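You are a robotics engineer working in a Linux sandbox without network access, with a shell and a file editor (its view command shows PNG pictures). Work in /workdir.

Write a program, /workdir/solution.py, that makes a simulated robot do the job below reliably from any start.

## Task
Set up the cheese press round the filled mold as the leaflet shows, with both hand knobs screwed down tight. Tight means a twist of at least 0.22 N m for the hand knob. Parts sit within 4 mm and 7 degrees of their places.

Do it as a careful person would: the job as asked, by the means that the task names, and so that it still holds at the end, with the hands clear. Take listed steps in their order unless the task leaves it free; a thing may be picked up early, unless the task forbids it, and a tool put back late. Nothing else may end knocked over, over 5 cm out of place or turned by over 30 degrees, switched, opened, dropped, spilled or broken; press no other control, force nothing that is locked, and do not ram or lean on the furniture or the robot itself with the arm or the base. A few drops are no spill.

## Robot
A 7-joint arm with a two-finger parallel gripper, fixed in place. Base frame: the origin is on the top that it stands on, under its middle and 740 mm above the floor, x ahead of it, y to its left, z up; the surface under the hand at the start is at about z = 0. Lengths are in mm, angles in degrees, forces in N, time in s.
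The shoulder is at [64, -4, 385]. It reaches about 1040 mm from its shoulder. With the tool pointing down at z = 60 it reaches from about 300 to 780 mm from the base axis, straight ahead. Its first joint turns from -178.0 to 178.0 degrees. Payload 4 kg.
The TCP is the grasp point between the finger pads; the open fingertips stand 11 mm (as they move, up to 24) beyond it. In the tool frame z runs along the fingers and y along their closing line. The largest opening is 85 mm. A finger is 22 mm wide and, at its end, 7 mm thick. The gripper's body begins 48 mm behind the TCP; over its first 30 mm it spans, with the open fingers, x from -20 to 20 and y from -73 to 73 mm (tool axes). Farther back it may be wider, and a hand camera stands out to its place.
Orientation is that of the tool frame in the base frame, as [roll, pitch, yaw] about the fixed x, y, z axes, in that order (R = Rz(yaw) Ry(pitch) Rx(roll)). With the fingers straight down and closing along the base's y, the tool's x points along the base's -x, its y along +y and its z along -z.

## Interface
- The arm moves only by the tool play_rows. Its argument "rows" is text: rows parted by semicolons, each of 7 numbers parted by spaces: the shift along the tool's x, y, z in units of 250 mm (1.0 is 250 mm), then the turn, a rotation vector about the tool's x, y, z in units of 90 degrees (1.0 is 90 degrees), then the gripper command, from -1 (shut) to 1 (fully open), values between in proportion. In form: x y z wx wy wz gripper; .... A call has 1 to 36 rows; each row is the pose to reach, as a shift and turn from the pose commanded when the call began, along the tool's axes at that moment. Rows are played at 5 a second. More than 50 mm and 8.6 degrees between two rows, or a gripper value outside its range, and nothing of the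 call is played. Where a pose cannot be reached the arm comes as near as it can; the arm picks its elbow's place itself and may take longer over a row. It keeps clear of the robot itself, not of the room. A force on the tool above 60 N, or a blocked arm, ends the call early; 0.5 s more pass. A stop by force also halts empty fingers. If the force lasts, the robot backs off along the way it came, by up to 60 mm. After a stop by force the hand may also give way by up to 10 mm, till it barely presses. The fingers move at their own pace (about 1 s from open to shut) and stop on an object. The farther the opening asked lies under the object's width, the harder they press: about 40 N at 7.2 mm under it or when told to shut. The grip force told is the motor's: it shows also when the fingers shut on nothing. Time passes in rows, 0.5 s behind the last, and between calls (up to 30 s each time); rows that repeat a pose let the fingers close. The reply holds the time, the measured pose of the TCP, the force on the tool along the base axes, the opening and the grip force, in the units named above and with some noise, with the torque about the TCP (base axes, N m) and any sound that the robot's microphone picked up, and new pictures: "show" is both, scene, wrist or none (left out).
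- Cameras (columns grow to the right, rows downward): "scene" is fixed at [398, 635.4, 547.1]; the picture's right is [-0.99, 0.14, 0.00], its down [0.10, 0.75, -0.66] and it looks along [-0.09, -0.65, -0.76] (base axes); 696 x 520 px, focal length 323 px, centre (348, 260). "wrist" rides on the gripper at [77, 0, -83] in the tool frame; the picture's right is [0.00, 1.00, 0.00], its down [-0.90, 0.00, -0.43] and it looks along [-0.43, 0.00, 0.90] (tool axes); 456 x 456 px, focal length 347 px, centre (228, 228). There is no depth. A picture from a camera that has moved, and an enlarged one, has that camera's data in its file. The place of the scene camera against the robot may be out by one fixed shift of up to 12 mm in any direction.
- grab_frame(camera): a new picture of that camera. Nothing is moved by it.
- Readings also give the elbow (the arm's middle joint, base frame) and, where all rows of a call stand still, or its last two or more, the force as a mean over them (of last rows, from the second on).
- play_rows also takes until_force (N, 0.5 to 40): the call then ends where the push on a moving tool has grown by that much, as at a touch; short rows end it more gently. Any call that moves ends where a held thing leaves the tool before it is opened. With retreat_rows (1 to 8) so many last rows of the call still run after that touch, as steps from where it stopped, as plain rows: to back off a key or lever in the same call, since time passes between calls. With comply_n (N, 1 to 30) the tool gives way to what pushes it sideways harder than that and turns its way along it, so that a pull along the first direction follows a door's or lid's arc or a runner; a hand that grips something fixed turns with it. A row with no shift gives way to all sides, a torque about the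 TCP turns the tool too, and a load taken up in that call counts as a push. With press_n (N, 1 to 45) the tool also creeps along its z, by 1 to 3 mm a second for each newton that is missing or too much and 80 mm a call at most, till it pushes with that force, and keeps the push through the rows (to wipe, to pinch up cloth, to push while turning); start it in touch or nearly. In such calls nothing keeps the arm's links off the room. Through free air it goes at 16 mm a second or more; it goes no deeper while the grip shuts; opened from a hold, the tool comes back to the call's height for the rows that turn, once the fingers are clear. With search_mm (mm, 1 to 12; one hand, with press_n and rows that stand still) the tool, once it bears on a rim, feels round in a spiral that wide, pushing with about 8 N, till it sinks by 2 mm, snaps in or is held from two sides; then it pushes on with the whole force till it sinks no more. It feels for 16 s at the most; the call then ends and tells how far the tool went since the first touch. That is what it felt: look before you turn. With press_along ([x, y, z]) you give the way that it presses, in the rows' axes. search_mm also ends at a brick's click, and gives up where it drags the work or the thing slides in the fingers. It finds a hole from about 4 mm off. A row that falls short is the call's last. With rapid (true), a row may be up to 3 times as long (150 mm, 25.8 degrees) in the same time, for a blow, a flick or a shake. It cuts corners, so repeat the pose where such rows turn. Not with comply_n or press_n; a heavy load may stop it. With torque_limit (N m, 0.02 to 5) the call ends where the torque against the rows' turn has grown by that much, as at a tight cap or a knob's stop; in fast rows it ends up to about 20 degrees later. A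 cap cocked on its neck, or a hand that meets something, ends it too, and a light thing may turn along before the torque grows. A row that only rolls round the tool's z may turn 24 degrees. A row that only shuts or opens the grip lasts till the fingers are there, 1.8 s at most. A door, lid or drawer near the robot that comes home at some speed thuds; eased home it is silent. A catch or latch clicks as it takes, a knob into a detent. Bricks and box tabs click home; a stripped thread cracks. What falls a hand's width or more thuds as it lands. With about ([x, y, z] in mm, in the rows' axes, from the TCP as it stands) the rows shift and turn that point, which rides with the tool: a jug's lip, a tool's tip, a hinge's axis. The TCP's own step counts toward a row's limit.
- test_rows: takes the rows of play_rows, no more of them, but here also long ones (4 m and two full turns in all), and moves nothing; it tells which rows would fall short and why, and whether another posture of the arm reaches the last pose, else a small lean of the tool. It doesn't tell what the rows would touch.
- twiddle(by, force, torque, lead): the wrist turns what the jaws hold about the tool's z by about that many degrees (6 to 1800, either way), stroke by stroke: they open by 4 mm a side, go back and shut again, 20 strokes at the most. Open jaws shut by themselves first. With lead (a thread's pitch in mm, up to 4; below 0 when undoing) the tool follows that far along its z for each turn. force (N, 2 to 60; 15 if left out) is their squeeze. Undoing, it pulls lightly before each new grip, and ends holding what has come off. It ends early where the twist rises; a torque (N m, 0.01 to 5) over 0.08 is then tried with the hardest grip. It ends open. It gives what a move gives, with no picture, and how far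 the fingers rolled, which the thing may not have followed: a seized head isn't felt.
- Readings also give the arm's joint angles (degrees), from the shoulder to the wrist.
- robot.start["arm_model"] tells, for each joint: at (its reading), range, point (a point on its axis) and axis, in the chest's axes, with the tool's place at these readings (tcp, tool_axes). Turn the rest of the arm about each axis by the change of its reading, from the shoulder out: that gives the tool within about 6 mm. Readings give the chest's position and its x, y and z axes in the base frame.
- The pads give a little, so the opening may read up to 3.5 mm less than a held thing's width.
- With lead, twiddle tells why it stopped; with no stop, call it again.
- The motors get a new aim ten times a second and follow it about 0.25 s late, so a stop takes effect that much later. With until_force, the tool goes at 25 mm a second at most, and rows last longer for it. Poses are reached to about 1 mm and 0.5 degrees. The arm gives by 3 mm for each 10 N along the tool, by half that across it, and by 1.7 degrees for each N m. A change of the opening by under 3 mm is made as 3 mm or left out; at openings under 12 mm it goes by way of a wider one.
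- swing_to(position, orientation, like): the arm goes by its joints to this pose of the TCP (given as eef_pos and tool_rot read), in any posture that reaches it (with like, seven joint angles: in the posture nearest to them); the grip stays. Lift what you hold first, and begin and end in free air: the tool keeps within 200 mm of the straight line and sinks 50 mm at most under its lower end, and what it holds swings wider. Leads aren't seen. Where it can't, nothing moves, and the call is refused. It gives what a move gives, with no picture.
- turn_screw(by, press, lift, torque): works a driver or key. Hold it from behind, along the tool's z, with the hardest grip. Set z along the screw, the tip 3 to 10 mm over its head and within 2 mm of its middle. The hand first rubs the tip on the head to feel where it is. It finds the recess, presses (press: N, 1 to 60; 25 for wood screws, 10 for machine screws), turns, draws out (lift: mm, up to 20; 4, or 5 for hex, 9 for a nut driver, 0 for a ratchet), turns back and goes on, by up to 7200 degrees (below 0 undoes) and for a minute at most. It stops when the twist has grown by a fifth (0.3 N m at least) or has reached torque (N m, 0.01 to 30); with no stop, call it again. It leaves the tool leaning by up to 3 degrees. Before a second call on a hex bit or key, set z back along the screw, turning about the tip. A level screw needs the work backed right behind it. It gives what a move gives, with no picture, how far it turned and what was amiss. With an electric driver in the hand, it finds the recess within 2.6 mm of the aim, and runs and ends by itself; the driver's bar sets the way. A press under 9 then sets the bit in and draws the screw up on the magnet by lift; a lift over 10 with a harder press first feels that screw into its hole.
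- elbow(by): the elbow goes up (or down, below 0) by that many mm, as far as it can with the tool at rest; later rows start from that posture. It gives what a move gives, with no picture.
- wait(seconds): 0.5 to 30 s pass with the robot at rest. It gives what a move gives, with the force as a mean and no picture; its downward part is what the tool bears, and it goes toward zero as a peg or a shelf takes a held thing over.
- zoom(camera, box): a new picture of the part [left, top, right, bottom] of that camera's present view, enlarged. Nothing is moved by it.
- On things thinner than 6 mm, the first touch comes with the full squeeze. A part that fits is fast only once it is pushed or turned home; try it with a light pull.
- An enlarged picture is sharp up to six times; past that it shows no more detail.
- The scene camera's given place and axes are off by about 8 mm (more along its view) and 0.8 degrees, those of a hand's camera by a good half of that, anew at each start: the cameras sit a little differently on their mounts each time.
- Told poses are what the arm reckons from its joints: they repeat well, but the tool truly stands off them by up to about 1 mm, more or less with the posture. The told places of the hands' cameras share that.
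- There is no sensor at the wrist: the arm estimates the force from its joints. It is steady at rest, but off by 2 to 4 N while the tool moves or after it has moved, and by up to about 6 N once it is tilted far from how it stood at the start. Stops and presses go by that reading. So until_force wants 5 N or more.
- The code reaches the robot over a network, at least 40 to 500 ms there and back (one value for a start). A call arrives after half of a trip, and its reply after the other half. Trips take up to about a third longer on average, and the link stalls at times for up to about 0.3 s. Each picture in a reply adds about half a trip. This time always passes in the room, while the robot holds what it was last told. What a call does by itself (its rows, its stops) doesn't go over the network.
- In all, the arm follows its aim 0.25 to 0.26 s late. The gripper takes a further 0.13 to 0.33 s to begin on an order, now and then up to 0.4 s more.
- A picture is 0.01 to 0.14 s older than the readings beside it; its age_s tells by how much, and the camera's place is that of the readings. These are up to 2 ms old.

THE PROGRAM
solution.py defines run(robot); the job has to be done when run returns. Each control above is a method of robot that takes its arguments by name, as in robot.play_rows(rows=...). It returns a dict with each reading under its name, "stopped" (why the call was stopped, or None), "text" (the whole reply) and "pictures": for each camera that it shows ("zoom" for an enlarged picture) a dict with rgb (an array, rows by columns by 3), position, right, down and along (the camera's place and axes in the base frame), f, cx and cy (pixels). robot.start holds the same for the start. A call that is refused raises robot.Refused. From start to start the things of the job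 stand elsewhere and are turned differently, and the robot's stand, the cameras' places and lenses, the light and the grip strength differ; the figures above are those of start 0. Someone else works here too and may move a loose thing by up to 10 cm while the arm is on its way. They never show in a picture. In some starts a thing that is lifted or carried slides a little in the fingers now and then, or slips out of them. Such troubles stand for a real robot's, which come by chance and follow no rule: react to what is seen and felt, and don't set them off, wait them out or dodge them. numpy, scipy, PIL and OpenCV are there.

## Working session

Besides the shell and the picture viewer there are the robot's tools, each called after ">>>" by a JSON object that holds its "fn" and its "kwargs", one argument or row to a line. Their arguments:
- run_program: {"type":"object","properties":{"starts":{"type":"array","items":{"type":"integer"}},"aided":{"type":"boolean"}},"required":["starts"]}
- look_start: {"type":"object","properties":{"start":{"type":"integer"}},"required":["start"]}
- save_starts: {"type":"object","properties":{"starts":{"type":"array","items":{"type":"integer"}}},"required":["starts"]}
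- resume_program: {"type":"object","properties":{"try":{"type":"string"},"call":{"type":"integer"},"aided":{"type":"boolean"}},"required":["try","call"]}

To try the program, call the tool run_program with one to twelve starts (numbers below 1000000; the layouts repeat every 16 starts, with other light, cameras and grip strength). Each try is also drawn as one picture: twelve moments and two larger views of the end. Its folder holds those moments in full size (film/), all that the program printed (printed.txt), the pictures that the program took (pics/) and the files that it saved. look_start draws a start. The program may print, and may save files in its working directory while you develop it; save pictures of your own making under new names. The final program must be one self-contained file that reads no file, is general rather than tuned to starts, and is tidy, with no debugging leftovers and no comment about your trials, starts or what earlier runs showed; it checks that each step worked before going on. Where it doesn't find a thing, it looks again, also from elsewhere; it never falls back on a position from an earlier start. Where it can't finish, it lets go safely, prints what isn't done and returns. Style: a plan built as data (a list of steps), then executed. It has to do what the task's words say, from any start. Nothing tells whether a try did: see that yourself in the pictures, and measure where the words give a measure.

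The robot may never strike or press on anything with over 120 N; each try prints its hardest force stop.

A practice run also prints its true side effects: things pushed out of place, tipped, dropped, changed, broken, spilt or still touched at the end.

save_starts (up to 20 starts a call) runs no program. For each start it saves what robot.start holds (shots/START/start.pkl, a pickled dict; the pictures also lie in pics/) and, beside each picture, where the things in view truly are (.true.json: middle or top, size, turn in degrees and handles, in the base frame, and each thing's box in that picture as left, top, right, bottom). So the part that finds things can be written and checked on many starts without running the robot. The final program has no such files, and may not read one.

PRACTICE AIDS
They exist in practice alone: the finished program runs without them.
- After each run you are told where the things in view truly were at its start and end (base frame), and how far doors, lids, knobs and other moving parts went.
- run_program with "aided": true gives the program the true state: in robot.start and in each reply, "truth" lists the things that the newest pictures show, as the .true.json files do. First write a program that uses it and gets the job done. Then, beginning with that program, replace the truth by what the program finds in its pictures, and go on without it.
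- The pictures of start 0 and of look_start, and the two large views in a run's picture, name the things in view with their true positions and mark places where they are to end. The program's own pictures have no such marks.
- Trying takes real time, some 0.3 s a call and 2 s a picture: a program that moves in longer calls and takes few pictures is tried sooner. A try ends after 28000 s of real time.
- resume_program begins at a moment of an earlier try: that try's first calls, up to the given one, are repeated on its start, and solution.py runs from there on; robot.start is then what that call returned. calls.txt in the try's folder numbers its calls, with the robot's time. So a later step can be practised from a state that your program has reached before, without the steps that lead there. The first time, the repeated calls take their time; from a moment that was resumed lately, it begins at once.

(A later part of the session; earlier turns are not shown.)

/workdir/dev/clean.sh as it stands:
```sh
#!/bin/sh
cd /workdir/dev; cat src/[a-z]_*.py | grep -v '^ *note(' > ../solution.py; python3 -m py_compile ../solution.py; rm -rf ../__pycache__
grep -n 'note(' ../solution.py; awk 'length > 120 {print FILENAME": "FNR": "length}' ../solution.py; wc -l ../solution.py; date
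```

View /tmp/a.png

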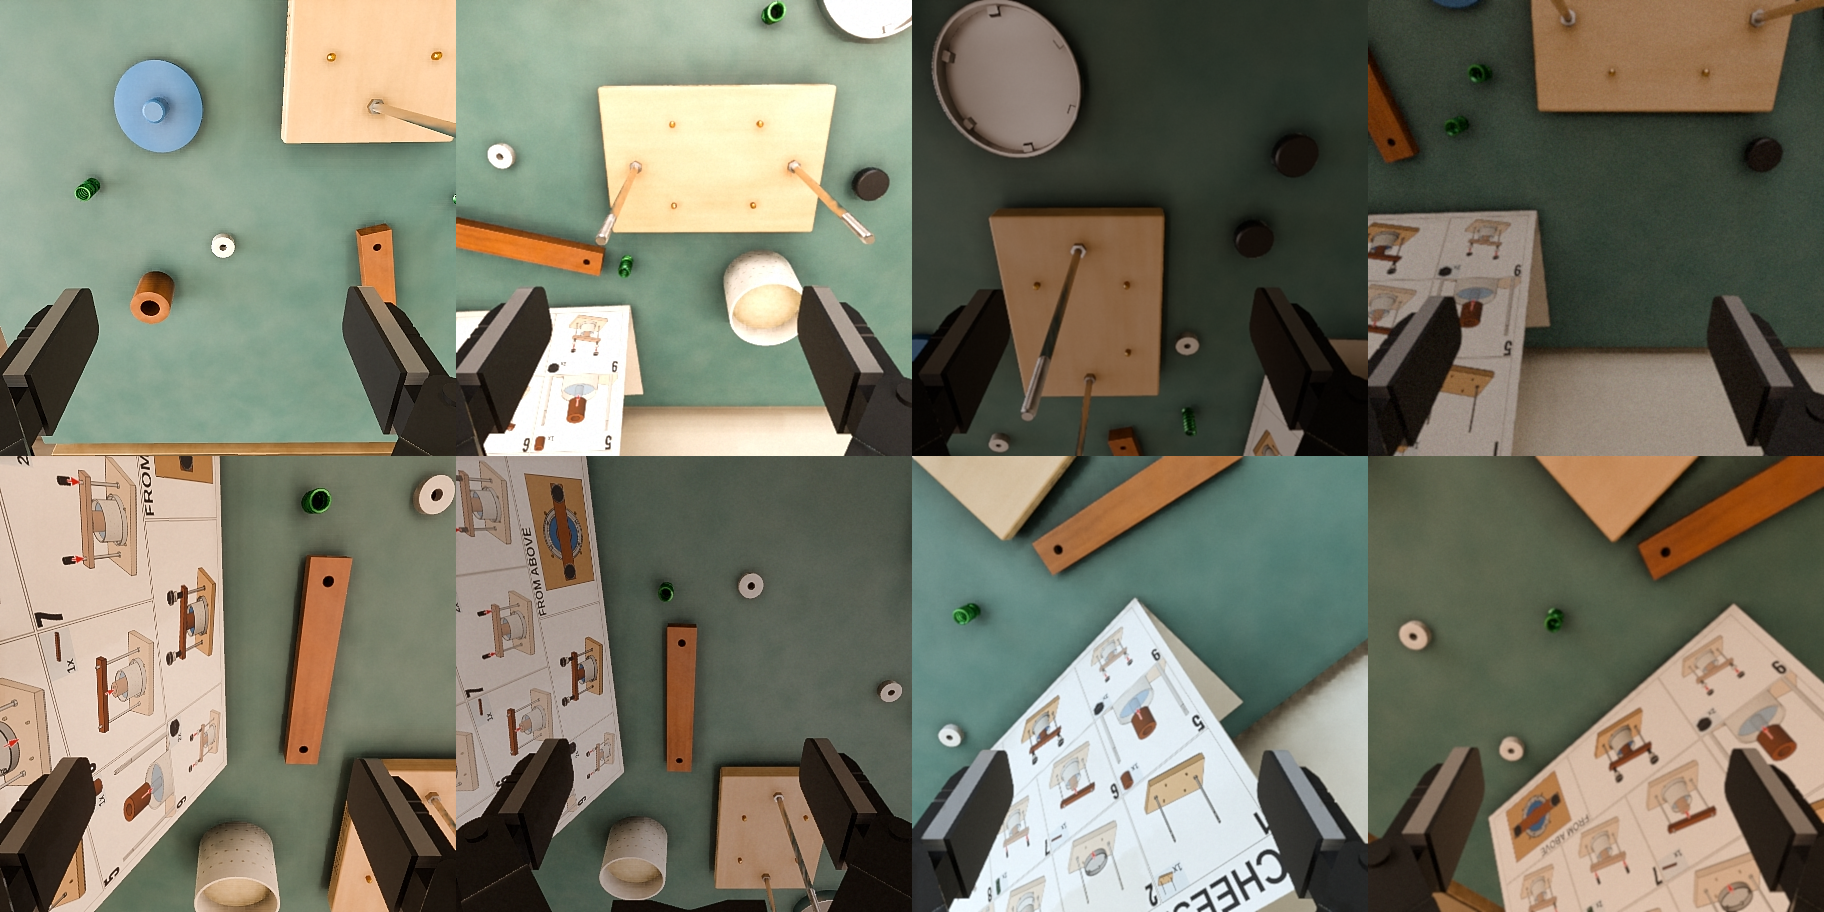

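>>> {"fn": "run_program", "kwargs": {
  "starts": [185,1056,1041,1152,1094,1163,1131,1106,1090]
}}

```text
start 185: the program ran to its end; ended at 844 s after 296 calls; force stops 0; side effects: none; picture: runs/045_start185/film.png
truly, at the start (base frame, mm): whey pan middle [166.0, 364.0, 10.0], turned -22.0 degrees; filled cheese mold middle [351.0, 519.0, 39.0], turned 164.0 degrees; follower middle [360.0, -128.0, 19.0], turned -164.0 degrees; pusher block middle [220.0, 14.0, 23.0], turned -14.0 degrees; pressure bar middle [699.0, -53.0, 9.0], turned 153.0 degrees; press spring middle [499.0, -81.0, 17.0], turned -98.0 degrees; thrust collar middle [565.0, 147.0, 6.0], turned -27.0 degrees; press spring middle [491.0, 279.0, 17.0], turned 175.0 degrees; thrust collar middle [592.0, -151.0, 6.0], turned 123.0 degrees; hand knob middle [-65.0, 401.0, 12.0], turned -49.0 degrees; hand knob middle [437.0, 309.0, 12.0], turned 130.0 degrees; cheese press base middle [341.0, 168.0, 108.0], turned -45.0 degrees; cheese press leaflet middle [765.0, 205.0, 133.0], turned -46.0 degrees
truly, at the end (base frame, mm): whey pan middle [341.0, 169.0, 43.0], turned -168.0 degrees; filled cheese mold middle [341.0, 168.0, 76.0], turned 66.0 degrees; follower middle [341.0, 168.0, 106.0], turned -126.0 degrees; pusher block middle [341.0, 168.0, 122.0], turned -29.0 degrees; pressure bar middle [342.0, 168.0, 153.0], turned 135.0 degrees; press spring middle [278.0, 231.0, 180.0], turned -45.0 degrees; thrust collar middle [277.0, 233.0, 202.0], turned -1.0 degrees; press spring middle [405.0, 104.0, 179.0], turned 175.0 degrees; thrust collar middle [405.0, 105.0, 202.0], turned 152.0 degrees; hand knob middle [405.0, 105.0, 219.0], turned 119.0 degrees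; hand knob middle [277.0, 232.0, 219.0], turned -160.0 degrees; cheese press base middle [341.0, 168.0, 108.0], turned -45.0 degrees
The cheese press is set up and both hand knobs are tight.

start 1056: the program ran to its end; ended at 875 s after 287 calls; force stops 0; side effects: none; picture: runs/045_start1056/film.png
truly, at the start (base frame, mm): whey pan middle [131.0, 309.0, 10.0], turned 7.0 degrees; filled cheese mold middle [-65.0, 380.0, 39.0], turned -105.0 degrees; follower middle [464.0, 148.0, 19.0], turned 159.0 degrees; pusher block middle [691.0, 122.0, 23.0], turned -43.0 degrees; pressure bar middle [712.0, 418.0, 9.0], turned -166.0 degrees; press spring middle [569.0, 490.0, 17.0], turned 154.0 degrees; thrust collar middle [435.0, 481.0, 6.0], turned -13.0 degrees; press spring middle [548.0, 62.0, 17.0], turned -52.0 degrees; thrust collar middle [627.0, 211.0, 6.0], turned -150.0 degrees; hand knob middle [193.0, 568.0, 12.0], turned -84.0 degrees; hand knob middle [282.0, 541.0, 12.0], turned 30.0 degrees; cheese press base middle [372.0, 360.0, 108.0], turned 0.0 degrees
truly, at the end (base frame, mm): whey pan middle [372.0, 359.0, 43.0], turned -56.0 degrees; filled cheese mold middle [371.0, 359.0, 75.0], turned 151.0 degrees; follower middle [371.0, 360.0, 105.0], turned -178.0 degrees; pusher block middle [371.0, 360.0, 121.0], turned -5.0 degrees; pressure bar middle [373.0, 360.0, 153.0], turned -180.0 degrees; press spring middle [461.0, 359.0, 179.0], turned 153.0 degrees; thrust collar middle [283.0, 360.0, 202.0], turned -37.0 degrees; press spring middle [281.0, 359.0, 180.0], turned -3.0 degrees; thrust collar middle [462.0, 360.0, 201.0], turned -127.0 degrees; hand knob middle [462.0, 360.0, 218.0], turned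 76.0 degrees; hand knob middle [282.0, 360.0, 219.0], turned 83.0 degrees; cheese press base middle [372.0, 360.0, 108.0], turned 0.0 degrees
The cheese press is set up and both hand knobs are tight.

start 1041: the program ran to its end; ended at 915 s after 305 calls; force stops 0; side effects: none; picture: runs/045_start1041/film.png
truly, at the start (base frame, mm): whey pan middle [170.0, 586.0, 10.0], turned -99.0 degrees; filled cheese mold middle [538.0, 499.0, 39.0], turned 25.0 degrees; follower middle [138.0, 293.0, 19.0], turned -116.0 degrees; pusher block middle [298.0, 47.0, 23.0], turned -134.0 degrees; pressure bar middle [475.0, 172.0, 9.0], turned 76.0 degrees; press spring middle [209.0, 483.0, 17.0], turned -178.0 degrees; thrust collar middle [411.0, -72.0, 6.0], turned -4.0 degrees; press spring middle [504.0, 312.0, 17.0], turned 142.0 degrees; thrust collar middle [353.0, 172.0, 6.0], turned 82.0 degrees; hand knob middle [389.0, 621.0, 12.0], turned -1.0 degrees; hand knob middle [304.0, 740.0, 12.0], turned -78.0 degrees; cheese press base middle [360.0, 428.0, 108.0], turned -90.0 degrees
truly, at the end (base frame, mm): whey pan middle [359.0, 429.0, 43.0], turned -88.0 degrees; filled cheese mold middle [360.0, 428.0, 76.0], turned 62.0 degrees; follower middle [361.0, 426.0, 106.0], turned -145.0 degrees; pusher block middle [361.0, 426.0, 121.0], turned -97.0 degrees; pressure bar middle [361.0, 427.0, 153.0], turned 90.0 degrees; press spring middle [358.0, 337.0, 179.0], turned 165.0 degrees; thrust collar middle [361.0, 517.0, 202.0], turned 73.0 degrees; press spring middle [360.0, 516.0, 180.0], turned 171.0 degrees; thrust collar middle [360.0, 338.0, 202.0], turned 95.0 degrees; hand knob middle [360.0, 518.0, 219.0],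 turned 62.0 degrees; hand knob middle [360.0, 338.0, 219.0], turned 137.0 degrees; cheese press base middle [360.0, 428.0, 108.0], turned -90.0 degrees
The cheese press is set up and both hand knobs are tight.

start 1152: the program ran to its end; ended at 824 s after 282 calls; force stops 0; side effects: none; picture: runs/045_start1152/film.png
truly, at the start (base frame, mm): whey pan middle [131.0, 309.0, 10.0], turned 7.0 degrees; filled cheese mold middle [-65.0, 380.0, 39.0], turned -105.0 degrees; follower middle [464.0, 148.0, 19.0], turned 159.0 degrees; pusher block middle [691.0, 122.0, 23.0], turned -43.0 degrees; pressure bar middle [712.0, 418.0, 9.0], turned -166.0 degrees; press spring middle [569.0, 490.0, 17.0], turned 154.0 degrees; thrust collar middle [435.0, 481.0, 6.0], turned -13.0 degrees; press spring middle [548.0, 62.0, 17.0], turned -52.0 degrees; thrust collar middle [627.0, 211.0, 6.0], turned -150.0 degrees; hand knob middle [193.0, 568.0, 12.0], turned -84.0 degrees; hand knob middle [282.0, 541.0, 12.0], turned 30.0 degrees; cheese press base middle [372.0, 360.0, 108.0], turned 0.0 degrees
truly, at the end (base frame, mm): whey pan middle [371.0, 359.0, 43.0], turned -57.0 degrees; filled cheese mold middle [371.0, 359.0, 76.0], turned 150.0 degrees; follower middle [372.0, 360.0, 106.0], turned -179.0 degrees; pusher block middle [372.0, 360.0, 122.0], turned -5.0 degrees; pressure bar middle [373.0, 360.0, 153.0], turned -180.0 degrees; press spring middle [462.0, 359.0, 179.0], turned 153.0 degrees; thrust collar middle [462.0, 360.0, 202.0], turned -52.0 degrees; press spring middle [282.0, 359.0, 180.0], turned -2.0 degrees; hand knob middle [282.0, 360.0, 219.0], turned -39.0 degrees; hand knob middle [462.0, 360.0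, 219.0], turned -90.0 degrees; cheese press base middle [372.0, 360.0, 108.0], turned 0.0 degrees
The cheese press is set up and both hand knobs are tight.

start 1094: the program ran to its end; ended at 920 s after 355 calls; force stops 0; side effects: none; picture: runs/045_start1094/film.png
truly, at the start (base frame, mm): whey pan middle [332.0, 558.0, 10.0], turned -105.0 degrees; filled cheese mold middle [444.0, 731.0, 39.0], turned -115.0 degrees; follower middle [304.0, 124.0, 19.0], turned 101.0 degrees; pusher block middle [216.0, -28.0, 23.0], turned -16.0 degrees; pressure bar middle [395.0, 6.0, 9.0], turned -164.0 degrees; press spring middle [409.0, 142.0, 17.0], turned 45.0 degrees; thrust collar middle [233.0, 339.0, 6.0], turned -36.0 degrees; press spring middle [463.0, 109.0, 17.0], turned -13.0 degrees; thrust collar middle [314.0, -133.0, 6.0], turned -98.0 degrees; hand knob middle [495.0, 461.0, 12.0], turned 85.0 degrees; hand knob middle [297.0, 695.0, 12.0], turned -135.0 degrees; cheese press base middle [360.0, 328.0, 108.0], turned -90.0 degrees; cheese press leaflet middle [674.0, -19.0, 133.0], turned -88.0 degrees
truly, at the end (base frame, mm): whey pan middle [360.0, 328.0, 43.0], turned -92.0 degrees; filled cheese mold middle [361.0, 327.0, 75.0], turned -74.0 degrees; follower middle [361.0, 326.0, 105.0], turned 115.0 degrees; pusher block middle [361.0, 325.0, 121.0], turned 29.0 degrees; pressure bar middle [361.0, 328.0, 153.0], turned -90.0 degrees; press spring middle [361.0, 418.0, 180.0], turned 60.0 degrees; thrust collar middle [360.0, 419.0, 202.0], turned -135.0 degrees; press spring middle [361.0, 239.0, 179.0], turned 6.0 degrees; thrust collar middle [360.0, 239.0, 201.0], turned -29.0 degrees; hand knob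 middle [360.0, 418.0, 219.0], turned 124.0 degrees; hand knob middle [360.0, 238.0, 218.0], turned 44.0 degrees; cheese press base middle [360.0, 328.0, 108.0], turned -90.0 degrees
The cheese press is set up and both hand knobs are tight.

start 1163: the program ran to its end; ended at 924 s after 347 calls; force stops 0; side effects: none; picture: runs/045_start1163/film.png
truly, at the start (base frame, mm): whey pan middle [766.0, -122.0, 10.0], turned -155.0 degrees; filled cheese mold middle [563.0, -478.0, 39.0], turned -146.0 degrees; follower middle [305.0, -29.0, 19.0], turned -179.0 degrees; pusher block middle [538.0, -84.0, 23.0], turned 53.0 degrees; pressure bar middle [296.0, -404.0, 9.0], turned 179.0 degrees; press spring middle [480.0, -145.0, 17.0], turned 113.0 degrees; thrust collar middle [138.0, -321.0, 6.0], turned -130.0 degrees; press spring middle [144.0, -420.0, 17.0], turned 116.0 degrees; thrust collar middle [278.0, -121.0, 6.0], turned 150.0 degrees; hand knob middle [926.0, -280.0, 12.0], turned -154.0 degrees; hand knob middle [806.0, -449.0, 12.0], turned -42.0 degrees; cheese press leaflet middle [209.0, -592.0, 133.0], turned -179.0 degrees; cheese press base middle [528.0, -260.0, 108.0], turned -180.0 degrees
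truly, at the end (base frame, mm): whey pan middle [528.0, -260.0, 43.0], turned -119.0 degrees; filled cheese mold middle [527.0, -259.0, 75.0], turned -110.0 degrees; follower middle [527.0, -260.0, 105.0], turned 144.0 degrees; pusher block middle [527.0, -261.0, 121.0], turned 15.0 degrees; pressure bar middle [528.0, -260.0, 153.0], turned 180.0 degrees; press spring middle [437.0, -260.0, 179.0], turned -5.0 degrees; thrust collar middle [438.0, -260.0, 202.0], turned -84.0 degrees; press spring middle [616.0, -260.0, 179.0], turned 168.0 degrees; thrust collar middle [618.0, -260.0, 202.0], turned 149.0 degrees; hand knob middle [618.0, -260.0, 219.0], turned 134.0 degrees; hand knob middle [438.0, -260.0, 219.0], turned -140.0 degrees; cheese press base middle [528.0, -260.0, 108.0], turned 180.0 degrees
The cheese press is set up and both hand knobs are tight.

start 1131: the program ran to its end; ended at 896 s after 348 calls; force stops 0; side effects: none; picture: runs/045_start1131/film.png
truly, at the start (base frame, mm): whey pan middle [766.0, -122.0, 10.0], turned -155.0 degrees; filled cheese mold middle [563.0, -478.0, 39.0], turned -146.0 degrees; follower middle [305.0, -29.0, 19.0], turned -179.0 degrees; pusher block middle [538.0, -84.0, 23.0], turned 53.0 degrees; pressure bar middle [296.0, -404.0, 9.0], turned 179.0 degrees; press spring middle [480.0, -145.0, 17.0], turned 113.0 degrees; thrust collar middle [138.0, -321.0, 6.0], turned -130.0 degrees; press spring middle [144.0, -420.0, 17.0], turned 116.0 degrees; thrust collar middle [278.0, -121.0, 6.0], turned 150.0 degrees; hand knob middle [926.0, -280.0, 12.0], turned -154.0 degrees; hand knob middle [806.0, -449.0, 12.0], turned -42.0 degrees; cheese press leaflet middle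 [209.0, -592.0, 133.0], turned -179.0 degrees
truly, at the end (base frame, mm): whey pan middle [528.0, -259.0, 43.0], turned -119.0 degrees; filled cheese mold middle [527.0, -258.0, 76.0], turned -109.0 degrees; follower middle [528.0, -259.0, 106.0], turned 144.0 degrees; pusher block middle [527.0, -259.0, 122.0], turned 15.0 degrees; pressure bar middle [528.0, -259.0, 153.0], turned -180.0 degrees; press spring middle [438.0, -260.0, 179.0], turned 5.0 degrees; thrust collar middle [618.0, -259.0, 202.0], turned -84.0 degrees; press spring middle [617.0, -258.0, 180.0], turned 170.0 degrees; thrust collar middle [438.0, -260.0, 202.0], turned 137.0 degrees; hand knob middle [438.0, -260.0, 219.0], turned 95.0 degrees; hand knob middle [618.0, -260.0, 219.0], turned 18.0 degrees; cheese press base middle [528.0, -260.0, 108.0], turned -180.0 degrees
The cheese press is set up and both hand knobs are tight.

start 1106: the program ran to its end; ended at 1285 s after 442 calls; force stops 0; side effects: none; picture: runs/045_start1106/film.png
truly, at the start (base frame, mm): whey pan middle [91.0, 406.0, 10.0], turned -51.0 degrees; filled cheese mold middle [225.0, 623.0, 39.0], turned -47.0 degrees; follower middle [359.0, -80.0, 19.0], turned -28.0 degrees; pusher block middle [259.0, 40.0, 23.0], turned 81.0 degrees; pressure bar middle [418.0, 304.0, 9.0], turned 120.0 degrees; press spring middle [175.0, 86.0, 17.0], turned 138.0 degrees; thrust collar middle [549.0, -33.0, 6.0], turned -136.0 degrees; press spring middle [528.0, 118.0, 17.0], turned 19.0 degrees; thrust collar middle [697.0, 56.0, 6.0], turned -96.0 degrees; hand knob middle [276.0, 453.0, 12.0], turned -119.0 degrees; hand knob middle [68.0, 599.0, 12.0], turned -154.0 degrees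; cheese press leaflet middle [731.0, 227.0, 133.0], turned -44.0 degrees; cheese press base middle [305.0, 204.0, 108.0], turned -45.0 degrees
truly, at the end (base frame, mm): whey pan middle [305.0, 202.0, 43.0], turned -162.0 degrees; filled cheese mold middle [305.0, 203.0, 75.0], turned 158.0 degrees; follower middle [304.0, 204.0, 105.0], turned 2.0 degrees; pusher block middle [304.0, 204.0, 121.0], turned -155.0 degrees; pressure bar middle [306.0, 204.0, 153.0], turned -45.0 degrees; press spring middle [369.0, 140.0, 179.0], turned 172.0 degrees; thrust collar middle [242.0, 267.0, 202.0], turned 157.0 degrees; press spring middle [241.0, 268.0, 179.0], turned 49.0 degrees; thrust collar middle [369.0, 140.0, 202.0], turned -80.0 degrees; hand knob middle [242.0, 267.0, 219.0], turned 150.0 degrees; hand knob middle [369.0, 140.0, 219.0], turned 65.0 degrees; cheese press base middle [305.0, 204.0, 108.0], turned -45.0 degrees
The cheese press is set up and both hand knobs are tight.

start 1090: the program ran to its end; ended at 900 s after 306 calls; force stops 0; side effects: none; picture: runs/045_start1090/film.png
truly, at the start (base frame, mm): whey pan middle [91.0, 406.0, 10.0], turned -51.0 degrees; filled cheese mold middle [225.0, 623.0, 39.0], turned -47.0 degrees; follower middle [359.0, -80.0, 19.0], turned -28.0 degrees; pusher block middle [259.0, 40.0, 23.0], turned 81.0 degrees; pressure bar middle [418.0, 304.0, 9.0], turned 120.0 degrees; press spring middle [175.0, 86.0, 17.0], turned 138.0 degrees; thrust collar middle [549.0, -33.0, 6.0], turned -136.0 degrees; press spring middle [528.0, 118.0, 17.0], turned 19.0 degrees; thrust collar middle [697.0, 56.0, 6.0], turned -96.0 degrees; hand knob middle [276.0, 453.0, 12.0],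 turned -119.0 degrees; hand knob middle [68.0, 599.0, 12.0], turned -154.0 degrees; cheese press leaflet middle [731.0, 227.0, 133.0], turned -44.0 degrees; cheese press base middle [305.0, 204.0, 108.0], turned -45.0 degrees
truly, at the end (base frame, mm): whey pan middle [305.0, 202.0, 43.0], turned -167.0 degrees; filled cheese mold middle [304.0, 203.0, 76.0], turned -160.0 degrees; follower middle [305.0, 204.0, 105.0], turned 2.0 degrees; pusher block middle [304.0, 204.0, 121.0], turned 67.0 degrees; pressure bar middle [305.0, 204.0, 153.0], turned -45.0 degrees; press spring middle [241.0, 267.0, 180.0], turned -156.0 degrees; thrust collar middle [242.0, 268.0, 202.0], turned -70.0 degrees; press spring middle [368.0, 141.0, 179.0], turned 27.0 degrees; thrust collar middle [369.0, 140.0, 201.0], turned -68.0 degrees; hand knob middle [242.0, 267.0, 219.0], turned -78.0 degrees; hand knob middle [369.0, 140.0, 218.0], turned -21.0 degrees; cheese press base middle [305.0, 204.0, 108.0], turned -45.0 degrees
The cheese press is set up and both hand knobs are tight.
```

```bash
cd /workdir/runs; for d in 045_start*; do echo "== $d"; grep -E 'SETBACK|LOST|CRASH|REFUSED' $d/notes.log | cut -c1-140; grep -E '\] placed' $d/notes.log | awk '{printf "%s/%s ", $5,$6} END{print ""}'; grep -E '\] in hand' $d/notes.log | sed -E 's/.*in hand [a-z ]+ ([0-9.]+) .*/\1/' | tr '\n' ' '; echo; grep calib $d/notes.log | tail -1 | cut -c1-60; grep survey $d/notes.log | grep -oE ', [01]\.[0-9]+\)' | tr -d ',)\n'; echo; done
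```

```text
== 045_start1041
1.0/0.99 0.79/0.87 0.98/0.99 0.98/0.72 0.92/1.0 0.72/0.83 0.88/0.9 0.82/0.99 0.9/1.0 
1.0 0.8 0.92 1.0 1.01 0.94 0.54 0.57 0.94 0.99 0.9 0.69 0.9 
[35 c22 p8] calib 0.86 [354.   171.67  -0.26] 0.0 [0. 0. 0.]
 1.0 0.99 0.95 0.92 0.91 0.91 0.89 0.89 0.87 0.87 0.83
== 045_start1056
1.0/1.0 0.9/0.87 0.94/1.0 0.98/0.73 0.91/0.96 0.92/0.95 0.83/0.85 0.94/1.0 0.92/1.0 
1.0 0.81 0.89 0.99 1.0 0.95 0.9 0.56 1.03 0.95 0.9 0.89 
[42 c25 p9] calib 0.36 [142.69 356.71  -0.01] 0.0 [0. 0. 0.]
 1.0 1.0 0.98 0.97 0.96 0.94 0.94 0.93 0.93 0.93 0.92
== 045_start1090
1.0/1.0 0.92/0.81 0.77/0.82 0.98/0.75 0.84/0.99 0.8/0.86 0.66/0.72 0.93/1.0 0.96/1.0 
1.0 0.69 0.87 0.93 0.85 0.94 0.64 0.83 0.79 0.99 0.98 0.82 0.83 
[32 c22 p8] calib 1.0 [527.36 117.75   0.02] 0.0 [0. 0. 0.] 
 0.99 0.97 0.93 0.89 0.86 0.82 0.81 0.78 0.77 0.76 0.62
== 045_start1094
[110 c68 p18] SETBACK the way was cut short
[112 c69 p18] LOST filled mold [265.97 507.7  135.9 ]
[331 c201 p47] SETBACK the press is not where it was
0.61/0.67 0.95/0.84 0.89/0.97 0.97/0.76 0.77/0.97 0.56/0.67 0.84/0.85 0.75/1.0 0.89/1.0 
1.0 1.01 0.55 0.9 0.8 0.92 0.89 0.55 0.84 0.61 0.89 0.98 0.75 0.83 0.88 
[331 c201 p47] calib 0.91 [359.03 328.2   -0.05] -91.16 [0. 
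 0.91 0.9 0.88 0.84 0.83 0.82 0.81 0.8 0.79 0.79 0.78
== 045_start1106
[107 c53 p15] SETBACK the way was cut short
[109 c54 p15] LOST filled mold [235.94 608.89  74.32]
[206 c105 p26] SETBACK the way was cut short
[208 c106 p26] LOST pusher block [291.35  26.4   61.43]
[466 c223 p51] SETBACK the way was cut short
[468 c224 p51] LOST spring [371.82   8.39  91.16]
[599 c288 p66] SETBACK the way was cut short
[601 c289 p66] LOST thrust collar [561.17 189.01  48.84]
0.98/1.0 0.97/0.87 0.92/1.0 0.88/0.71 0.86/0.99 0.88/0.9 0.88/0.89 0.95/1.0 0.94/1.0 
1.0 0.65 0.91 0.77 0.76 0.93 0.66 0.88 0.8 1.0 0.92 0.97 0.89 0.87 
[715 c345 p80] calib 0.43 [589.36  83.54  14.37] 92.01 [0. 0
 1.0 0.99 0.99 0.95 0.95 0.94 0.9 0.88 0.87 0.85 0.81
== 045_start1131
[283 c178 p42] SETBACK the thrust collar is not between the fingers
[295 c185 p44] SETBACK the thrust collar is not where it was
0.89/1.0 0.83/0.85 0.87/0.89 0.99/0.73 0.91/0.97 0.84/0.82 0.84/0.88 0.92/1.0 0.94/1.0 
1.0 0.85 0.98 0.85 0.98 0.9 0.87 0.69 0.83 0.93 0.95 0.88 0.85 0.86 
[352 c218 p53] calib 0.39 [ 358.13 -100.61   13.85] 80.01 [0
 1.0 0.95 0.95 0.94 0.94 0.93 0.89 0.89 0.89 0.88 0.53
== 045_start1152
0.57/0.77 0.77/0.87 0.89/0.99 0.95/0.75 0.81/0.98 0.86/0.88 0.83/0.84 0.95/1.0 0.9/1.0 
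1.0 0.86 0.88 0.93 1.02 0.83 0.65 0.57 0.98 0.96 0.79 0.77 
[40 c25 p9] calib 0.26 [158.3  342.47  -0.  ] 0.0 [0. 0. 0.]
 0.99 0.99 0.92 0.9 0.9 0.88 0.84 0.84 0.84 0.81 0.81
== 045_start1163
0.77/1.0 0.87/0.93 1.0/0.92 0.99/0.72 0.88/1.0 0.75/0.83 0.84/0.89 0.96/1.0 0.94/1.0 
1.0 0.77 0.97 0.85 0.98 0.92 0.57 0.58 0.99 0.91 0.96 0.95 0.91 0.94 0.87 
[31 c22 p8] calib 0.92 [ 278.59 -120.7    -0.4 ] 0.0 [0. 0. 
 1.0 0.94 0.94 0.93 0.92 0.92 0.91 0.88 0.87 0.86 0.51
== 045_start185
0.82/1.0 0.94/0.83 0.86/1.0 1.0/0.72 0.87/0.98 0.89/0.95 0.97/0.97 0.92/1.0 0.92/0.99 
1.0 0.59 0.96 0.99 0.99 0.91 1.0 0.8 0.99 0.97 0.92 0.93 
[31 c22 p8] calib 0.89 [565.38 146.95  -0.01] 0.0 [0. 0. 0.]
 1.0 0.99 0.95 0.94 0.94 0.94 0.93 0.91 0.91 0.9 0.88
```

```bash
cd /workdir/runs; grep -vE 'twiddle|   !' 045_start1094/notes.log | sed -n 1,62p | cut -c1-190
```

```text
[0 c0 p0] STEP press base found
[21 c16 p6] calib 0.97 [359.45 328.04   0.57] -90.23 [ 3.48 -2.16  7.56] [0.04 0.14 0.1 ]
[21 c16 p6] calib 0.98 [359.17 328.12  -0.17] -90.77 [ 1.79  0.89 -6.24] [ 0.09 -0.21  0.53]
[21 c16 p6] calib 0.93 [359.19 328.09  -0.26] -91.17 [-0.73  0.55 -0.07] [0.06 0.08 0.42]
[21 c16 p6] STEP parts found
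[30 c22 p8] calib 0.92 [335.47 558.4   -0.29] 0.0 [0. 0. 0.] [0. 0. 0.]
[30 c22 p8] calib 0.21 [325.67 552.15  -0.04] 0.0 [0. 0. 0.] [0. 0. 0.]
[30 c22 p8] calib 0.74 [299.11 126.2   -0.14] 0.0 [0. 0. 0.] [0. 0. 0.]
[30 c22 p8] calib 0.77 [405.71 141.74  -0.01] 0.0 [0. 0. 0.] [0. 0. 0.]
[30 c22 p8] calib 0.79 [458.1  106.45   0.08] 0.0 [0. 0. 0.] [0. 0. 0.]
[30 c22 p8] calib 0.88 [232.8  341.73   0.11] 0.0 [0. 0. 0.] [0. 0. 0.]
[30 c22 p8] calib 0.25 [281.01 561.73  -0.04] 0.0 [0. 0. 0.] [0. 0. 0.]
[30 c22 p8] calib 0.83 [497.31 458.    -0.11] 0.0 [0. 0. 0.] [0. 0. 0.]
[30 c22 p8] calib 0.92 [335.48 558.39  -0.29] 0.0 [0. 0. 0.] [0. 0. 0.]
[30 c22 p8] calib 0.74 [299.11 126.19  -0.15] 0.0 [0. 0. 0.] [0. 0. 0.]
[30 c22 p8] calib 0.79 [458.09 106.45   0.08] 0.0 [0. 0. 0.] [0. 0. 0.]
[30 c22 p8] calib 0.84 [403.84 141.62  -0.04] 0.0 [0. 0. 0.] [0. 0. 0.]
[30 c22 p8] calib 0.88 [232.81 341.74   0.11] 0.0 [0. 0. 0.] [0. 0. 0.]
[30 c22 p8] calib 0.83 [497.31 458.01  -0.11] 0.0 [0. 0. 0.] [0. 0. 0.]
[30 c22 p8] calib 0.92 [335.48 558.38  -0.28] 0.0 [0. 0. 0.] [0. 0. 0.]
[30 c22 p8] calib 0.74 [299.1  126.2   -0.15] 0.0 [0. 0. 0.] [0. 0. 0.]
[30 c22 p8] calib 0.79 [458.09 106.46   0.09] 0.0 [0. 0. 0.] [0. 0. 0.]
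[30 c22 p8] calib 0.79 [405.66 141.74   0.02] 0.0 [0. 0. 0.] [0. 0. 0.]
[30 c22 p8] calib 0.88 [232.81 341.74   0.11] 0.0 [0. 0. 0.] [0. 0. 0.]
[30 c22 p8] calib 0.83 [497.3 458.   -0.1] 0.0 [0. 0. 0.] [0. 0. 0.]
[30 c22 p8] calib 0.92 [335.48 558.39  -0.29] 0.0 [0. 0. 0.] [0. 0. 0.]
[30 c22 p8] calib 0.77 [405.71 141.74  -0.01] 0.0 [0. 0. 0.] [0. 0. 0.]
[30 c22 p8] calib 0.8 [458.1  106.47   0.1 ] 0.0 [0. 0. 0.] [0. 0. 0.]
[30 c22 p8] calib 0.89 [232.83 341.73   0.12] 0.0 [0. 0. 0.] [0. 0. 0.]
[30 c22 p8] calib 0.83 [497.31 458.    -0.1 ] 0.0 [0. 0. 0.] [0. 0. 0.]
[30 c22 p8] calib 0.55 [328.72 559.38   0.05] 0.0 [0. 0. 0.] [0. 0. 0.]
[30 c22 p8] calib 0.3 [330.69 571.45   0.01] 0.0 [0. 0. 0.] [0. 0. 0.]
[30 c22 p8] calib 0.77 [497.27 458.    -0.06] 0.0 [0. 0. 0.] [0. 0. 0.]
[30 c22 p8] calib 0.52 [306.66 126.89   0.05] 0.0 [0. 0. 0.] [0. 0. 0.]
[30 c22 p8] calib 0.44 [409.95 142.87  -0.11] 0.0 [0. 0. 0.] [0. 0. 0.]
[30 c22 p8] calib 0.44 [462.62 108.4    0.04] 0.0 [0. 0. 0.] [0. 0. 0.]
[30 c22 p8] survey 435.0 [350. 225.   0.] [('d knob', 497, 458, 0.91), (' block', 216, -23, 0.9), ('d knob', 297, 697, 0.88), ('spring', 404, 142, 0.84), ('spring', 458, 106, 0.83), ('collar
[30 c22 p8] STEP whey pan between the pins
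[39 c25 p9] measured whey pan 0.71 [-4.43 -0.2   0.26]
[42 c28 p10] measured whey pan 0.91 [ 0.64 -2.57  0.  ]
[47 c31 p11] before closing True 0.77 1.0 [-0.14 -0.42 -0.26]
[49 c32 p11] gripped whey pan 5.3 True 0.0
[57 c36 p12] in hand whey pan 1.0 [-0.  0.  0.] [-0.  0.  0.]
[57 c36 p12] press 0.7 [ 0.    0.68 -0.  ] [ 0.  0. -0.]
[60 c38 p12] lined up [0.09 0.08 0.29] [ 0.1  2.5 -0.7]
[63 c39 p12] lowered 35.31 [0.29 0.98] [2.3 0.7 2.1]
[66 c42 p13] press 0.58 [0.03 0.04 0.02] [0.   0.   0.05]
[66 c42 p13] placed 0.61 0.67 [ 0.91 -0.38 -0.01] [ 0.99 -0.98 -0.01] 0.05
[66 c42 p13] STEP filled mold in the pan
[71 c45 p14] measured filled mold 0.89 [-0.68  0.9  -1.09]
[76 c48 p15] before closing True 0.9 1.0 [-0.48  0.89 -0.17]
[79 c50 p15] gripped filled mold 5.3 False -0.0
[87 c54 p16] in hand filled mold 1.01 [3.09 1.66 2.19] [-1.47  2.68  0.03]
[98 c61 p17] measured filled mold 0.9 [ 0.18 -2.28 -0.59]
[104 c64 p18] before closing True 0.92 0.85 [-0.16  0.08  0.02]
[106 c65 p18] gripped filled mold 4.8 True 0.0
[110 c68 p18] SETBACK the way was cut short
[112 c69 p18] LOST filled mold [265.97 507.7  135.9 ]
[120 c76 p20] measured filled mold 0.88 [-0.43 -0.49 -0.62]
[125 c79 p21] before closing True 0.85 0.88 [-0.88 -0.07 -0.25]
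[128 c81 p21] gripped filled mold 3.9 True 0.0
[135 c85 p22] in hand filled mold 0.55 [1.22 1.13 0.98] [-1.1   0.54  0.3 ]
```

```bash
cd /workdir/runs; for s in 1094 1041; do grep -E 'STEP|placed|\] press|lowered|searched|in hand|lined up' 045_start$s/notes.log | sed -n '/whey pan between/,/spring on the first/p' | cut -c1-150; done
```

```text
[30 c22 p8] STEP whey pan between the pins
[57 c36 p12] in hand whey pan 1.0 [-0.  0.  0.] [-0.  0.  0.]
[57 c36 p12] press 0.7 [ 0.    0.68 -0.  ] [ 0.  0. -0.]
[60 c38 p12] lined up [0.09 0.08 0.29] [ 0.1  2.5 -0.7]
[63 c39 p12] lowered 35.31 [0.29 0.98] [2.3 0.7 2.1]
[66 c42 p13] press 0.58 [0.03 0.04 0.02] [0.   0.   0.05]
[66 c42 p13] placed 0.61 0.67 [ 0.91 -0.38 -0.01] [ 0.99 -0.98 -0.01] 0.05
[66 c42 p13] STEP filled mold in the pan
[87 c54 p16] in hand filled mold 1.01 [3.09 1.66 2.19] [-1.47  2.68  0.03]
[135 c85 p22] in hand filled mold 0.55 [1.22 1.13 0.98] [-1.1   0.54  0.3 ]
[135 c85 p22] press 1.0 [0.2  0.39 0.01] [0. 0. 0.]
[141 c89 p22] lined up [-0.24  0.08 -1.44] [ 0.7  1.2 -3.6]
[143 c90 p22] lowered 35.78 [-0.54 -0.72] [-2.2  0.6 -1.5]
[148 c93 p23] press 0.79 [-0.14  0.31 -0.01] [0. 0. 0.]
[148 c93 p23] placed 0.95 0.84 [-0.37 -1.66 -1.04] [ 0.53 -0.2  -1.04] 0.56
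[148 c93 p23] STEP follower on the curd
[166 c105 p26] in hand follower 0.9 [-0.15 -0.12  0.29] [-0.25 -0.01 -0.  ]
[166 c105 p26] press 0.95 [ 1.39 -0.62  0.03] [0.   0.   0.02]
[171 c109 p26] lined up [ 0.12 -0.04 -0.14] [-0.1  1.4  1.1]
[174 c110 p26] lowered 85.86 [ 0.02 -0.64] [-1.6  0.3  0.8]
[178 c113 p27] press 0.85 [0.32 0.12 0.06] [ 0.    0.   -0.01]
[178 c113 p27] placed 0.89 0.97 [ 0.69 -1.31 -0.47] [ 1.02 -0.3  -0.47] 0.41
[178 c113 p27] STEP pusher block on the follower
[196 c124 p30] in hand pusher block 0.8 [-0.08  0.19  0.08] [-0.79  0.23 -0.  ]
[221 c139 p33] in hand pusher block 0.92 [ 0.48 -0.05 -0.19] [-0.49  0.36  0.  ]
[221 c139 p33] press 0.9 [-0.32 -0.25  0.01] [ 0.    0.   -0.02]
[225 c142 p33] lined up [-0.05  0.02 -0.27] [0.1 1.  0.8]
[228 c143 p33] lowered 98.13 [ 0.15 -0.38] [-2.5  1.   1.3]
[232 c146 p34] press 0.93 [-0.06 -0.12  0.03] [0. 0. 0.]
[232 c146 p34] placed 0.97 0.76 [ 0.9  -1.72 -0.26] [ 0.53  0.04 -0.26] 0.33
[232 c146 p34] STEP pressure bar over both rods
[251 c157 p37] in hand pressure bar 0.89 [ 0.56 -0.51  0.03] [-1.05  0.11  1.3 ]
[251 c157 p37] press 0.86 [-1.33  0.36 -0.02] [0.   0.   0.11]
[254 c159 p37] lined up [ 0.11  0.06 -0.25] [-0.6  0.6 -0.8]
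[258 c160 p37] lowered 177.88 [-0.39  0.06] [-0.4  0.6  1.5]
[266 c161 p37] searched 142.95 [-1.49 -0.74]
[270 c164 p38] press 0.66 [ 0.48  0.06 -0.01] [ 0.    0.   -0.05]
[270 c164 p38] placed 0.77 0.97 [-1.15  0.62 -0.3 ] [ 0.21 -0.25 -0.3 ] 0.5
[270 c164 p38] STEP spring on the first rod
[35 c22 p8] STEP whey pan between the pins
[66 c36 p12] in hand whey pan 1.0 [ 0. -0. -0.] [-0.  0.  0.]
[66 c36 p12] press 0.75 [0.03 0.04 0.  ] [0.   0.   0.02]
[70 c39 p12] lined up [-0.17  0.3  -0.13] [-0.9 -0.7 -0.5]
[74 c40 p12] lowered 32.47 [-0.27  0.4 ] [0.3 0.5 0.5]
[78 c43 p13] press 1.07 [0.22 0.1  0.02] [0.   0.   0.01]
[78 c43 p13] placed 1.0 0.99 [-0.47  0.45 -0.22] [ 0.22  0.55 -0.22] 0.33
[78 c43 p13] STEP filled mold in the pan
[98 c54 p16] in hand filled mold 0.8 [ 0.37 -0.87  0.62] [ 0.68  0.26 -0.04]
[98 c54 p16] press 1.0 [ 0.   -0.31 -0.03] [ 0.  0. -0.]
[102 c56 p16] lined up [-0.14  0.33  0.59] [ 0.2  2.2 -4.5]
[105 c57 p16] lowered 36.3 [ 0.26 -0.07] [-1.6  0.9 -2.5]
[108 c60 p17] press 0.86 [0.03 0.31 0.04] [ 0.    0.   -0.02]
[108 c60 p17] placed 0.79 0.87 [-0.32  0.14 -0.62] [ 0.16  0.33 -0.62] 0.14
[108 c60 p17] STEP follower on the curd
[127 c71 p20] in hand follower 0.92 [-0.2   0.1   0.22] [-0.11  0.15 -0.  ]
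[127 c71 p20] press 0.96 [ 0.21 -0.08  0.02] [0.   0.   0.04]
[130 c73 p20] lined up [-0.24  0.01 -0.05] [ 1.1  2.1 -0.3]
[134 c74 p20] lowered 85.85 [0.46 0.31] [0.  0.3 1.8]
[138 c77 p21] press 0.91 [0.1  0.11 0.01] [0. 0. 0.]
[138 c77 p21] placed 0.98 0.99 [ 0.44  0.65 -0.28] [ 0.37  0.58 -0.28] 0.26
[138 c77 p21] STEP pusher block on the follower
[159 c88 p24] in hand pusher block 1.0 [ 0.19  0.19 -0.07] [-0.22 -0.02  0.  ]
[186 c103 p27] in hand pusher block 1.01 [ 0.24  0.24 -0.3 ] [-0.32  0.29 -0.  ]
[186 c103 p27] press 0.9 [-0.04  0.24 -0.03] [ 0.    0.   -0.01]
[191 c106 p27] lined up [-0.38 -0.18 -0.43] [0.3 1.5 0.9]
[194 c107 p27] lowered 98.07 [0.52 0.52] [ 0.3  2.3 -0.4]
[198 c110 p28] press 0.89 [-0.04 -0.22  0.03] [ 0.    0.   -0.02]
[198 c110 p28] placed 0.98 0.72 [ 0.64 -0.46 -0.49] [ 0.12 -0.66 -0.49] 0.15
[198 c110 p28] STEP pressure bar over both rods
[219 c121 p31] in hand pressure bar 0.94 [-0.04  0.15 -0.07] [-0.73 -0.08 -0.04]
[219 c121 p31] press 0.93 [-0.46 -0.05 -0.03] [ 0.    0.   -0.06]
[225 c125 p31] lined up [-0.42  0.61 -1.27] [ 1.1  0.6 -2.1]
[229 c126 p31] lowered 176.89 [0.18 0.61] [1.  0.8 0.3]
[248 c127 p31] searched 142.54 [-0.02  1.41]
[253 c130 p32] press 0.93 [ 0.17 -0.    0.01] [0.   0.   0.06]
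[253 c130 p32] placed 0.92 1.0 [-0.05  0.59 -0.35] [ 0.08 -0.46 -0.35] 0.22
[253 c130 p32] STEP spring on the first rod
```

```bash
cd /workdir/dev; mkdir -p src_045; cp src/* src_045/; sh clean.sh; diff <(cat src_033/[a-z]_*.py | grep -v '^ *note(') ../solution.py; grep -nE 'open\(|pickle|truth|print\(' ../solution.py; python3 -m pyflakes ../solution.py 2>&1 | head
```

```text
1916 ../solution.py
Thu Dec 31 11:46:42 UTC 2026
317a318,319
> # Ranges of log(green / blue) that are left of the light colours where the red is over-exposed.
> BLEACHED = {"wood": (0.1, 0.6), "steel": (-0.1, 0.1), "cream": (-0.1, 0.2), "white": (-0.1, 0.1)}
345a348
>         self.bleached = np.where(self.rgb[..., 0] > 245, green - blue, np.inf)
394a398,400
>             if name in BLEACHED:
>                 low, high = BLEACHED[name]
>                 self.maps[name][(low < self.bleached) & (self.bleached < high)] = 1
1914:            print("Not done: " + "; ".join(s.words for s in PLAN[index:-1] or PLAN[-1:]) + ".")
1916:    print("The cheese press is set up and both hand knobs are tight.")
python3.13: No module named pyflakes
```

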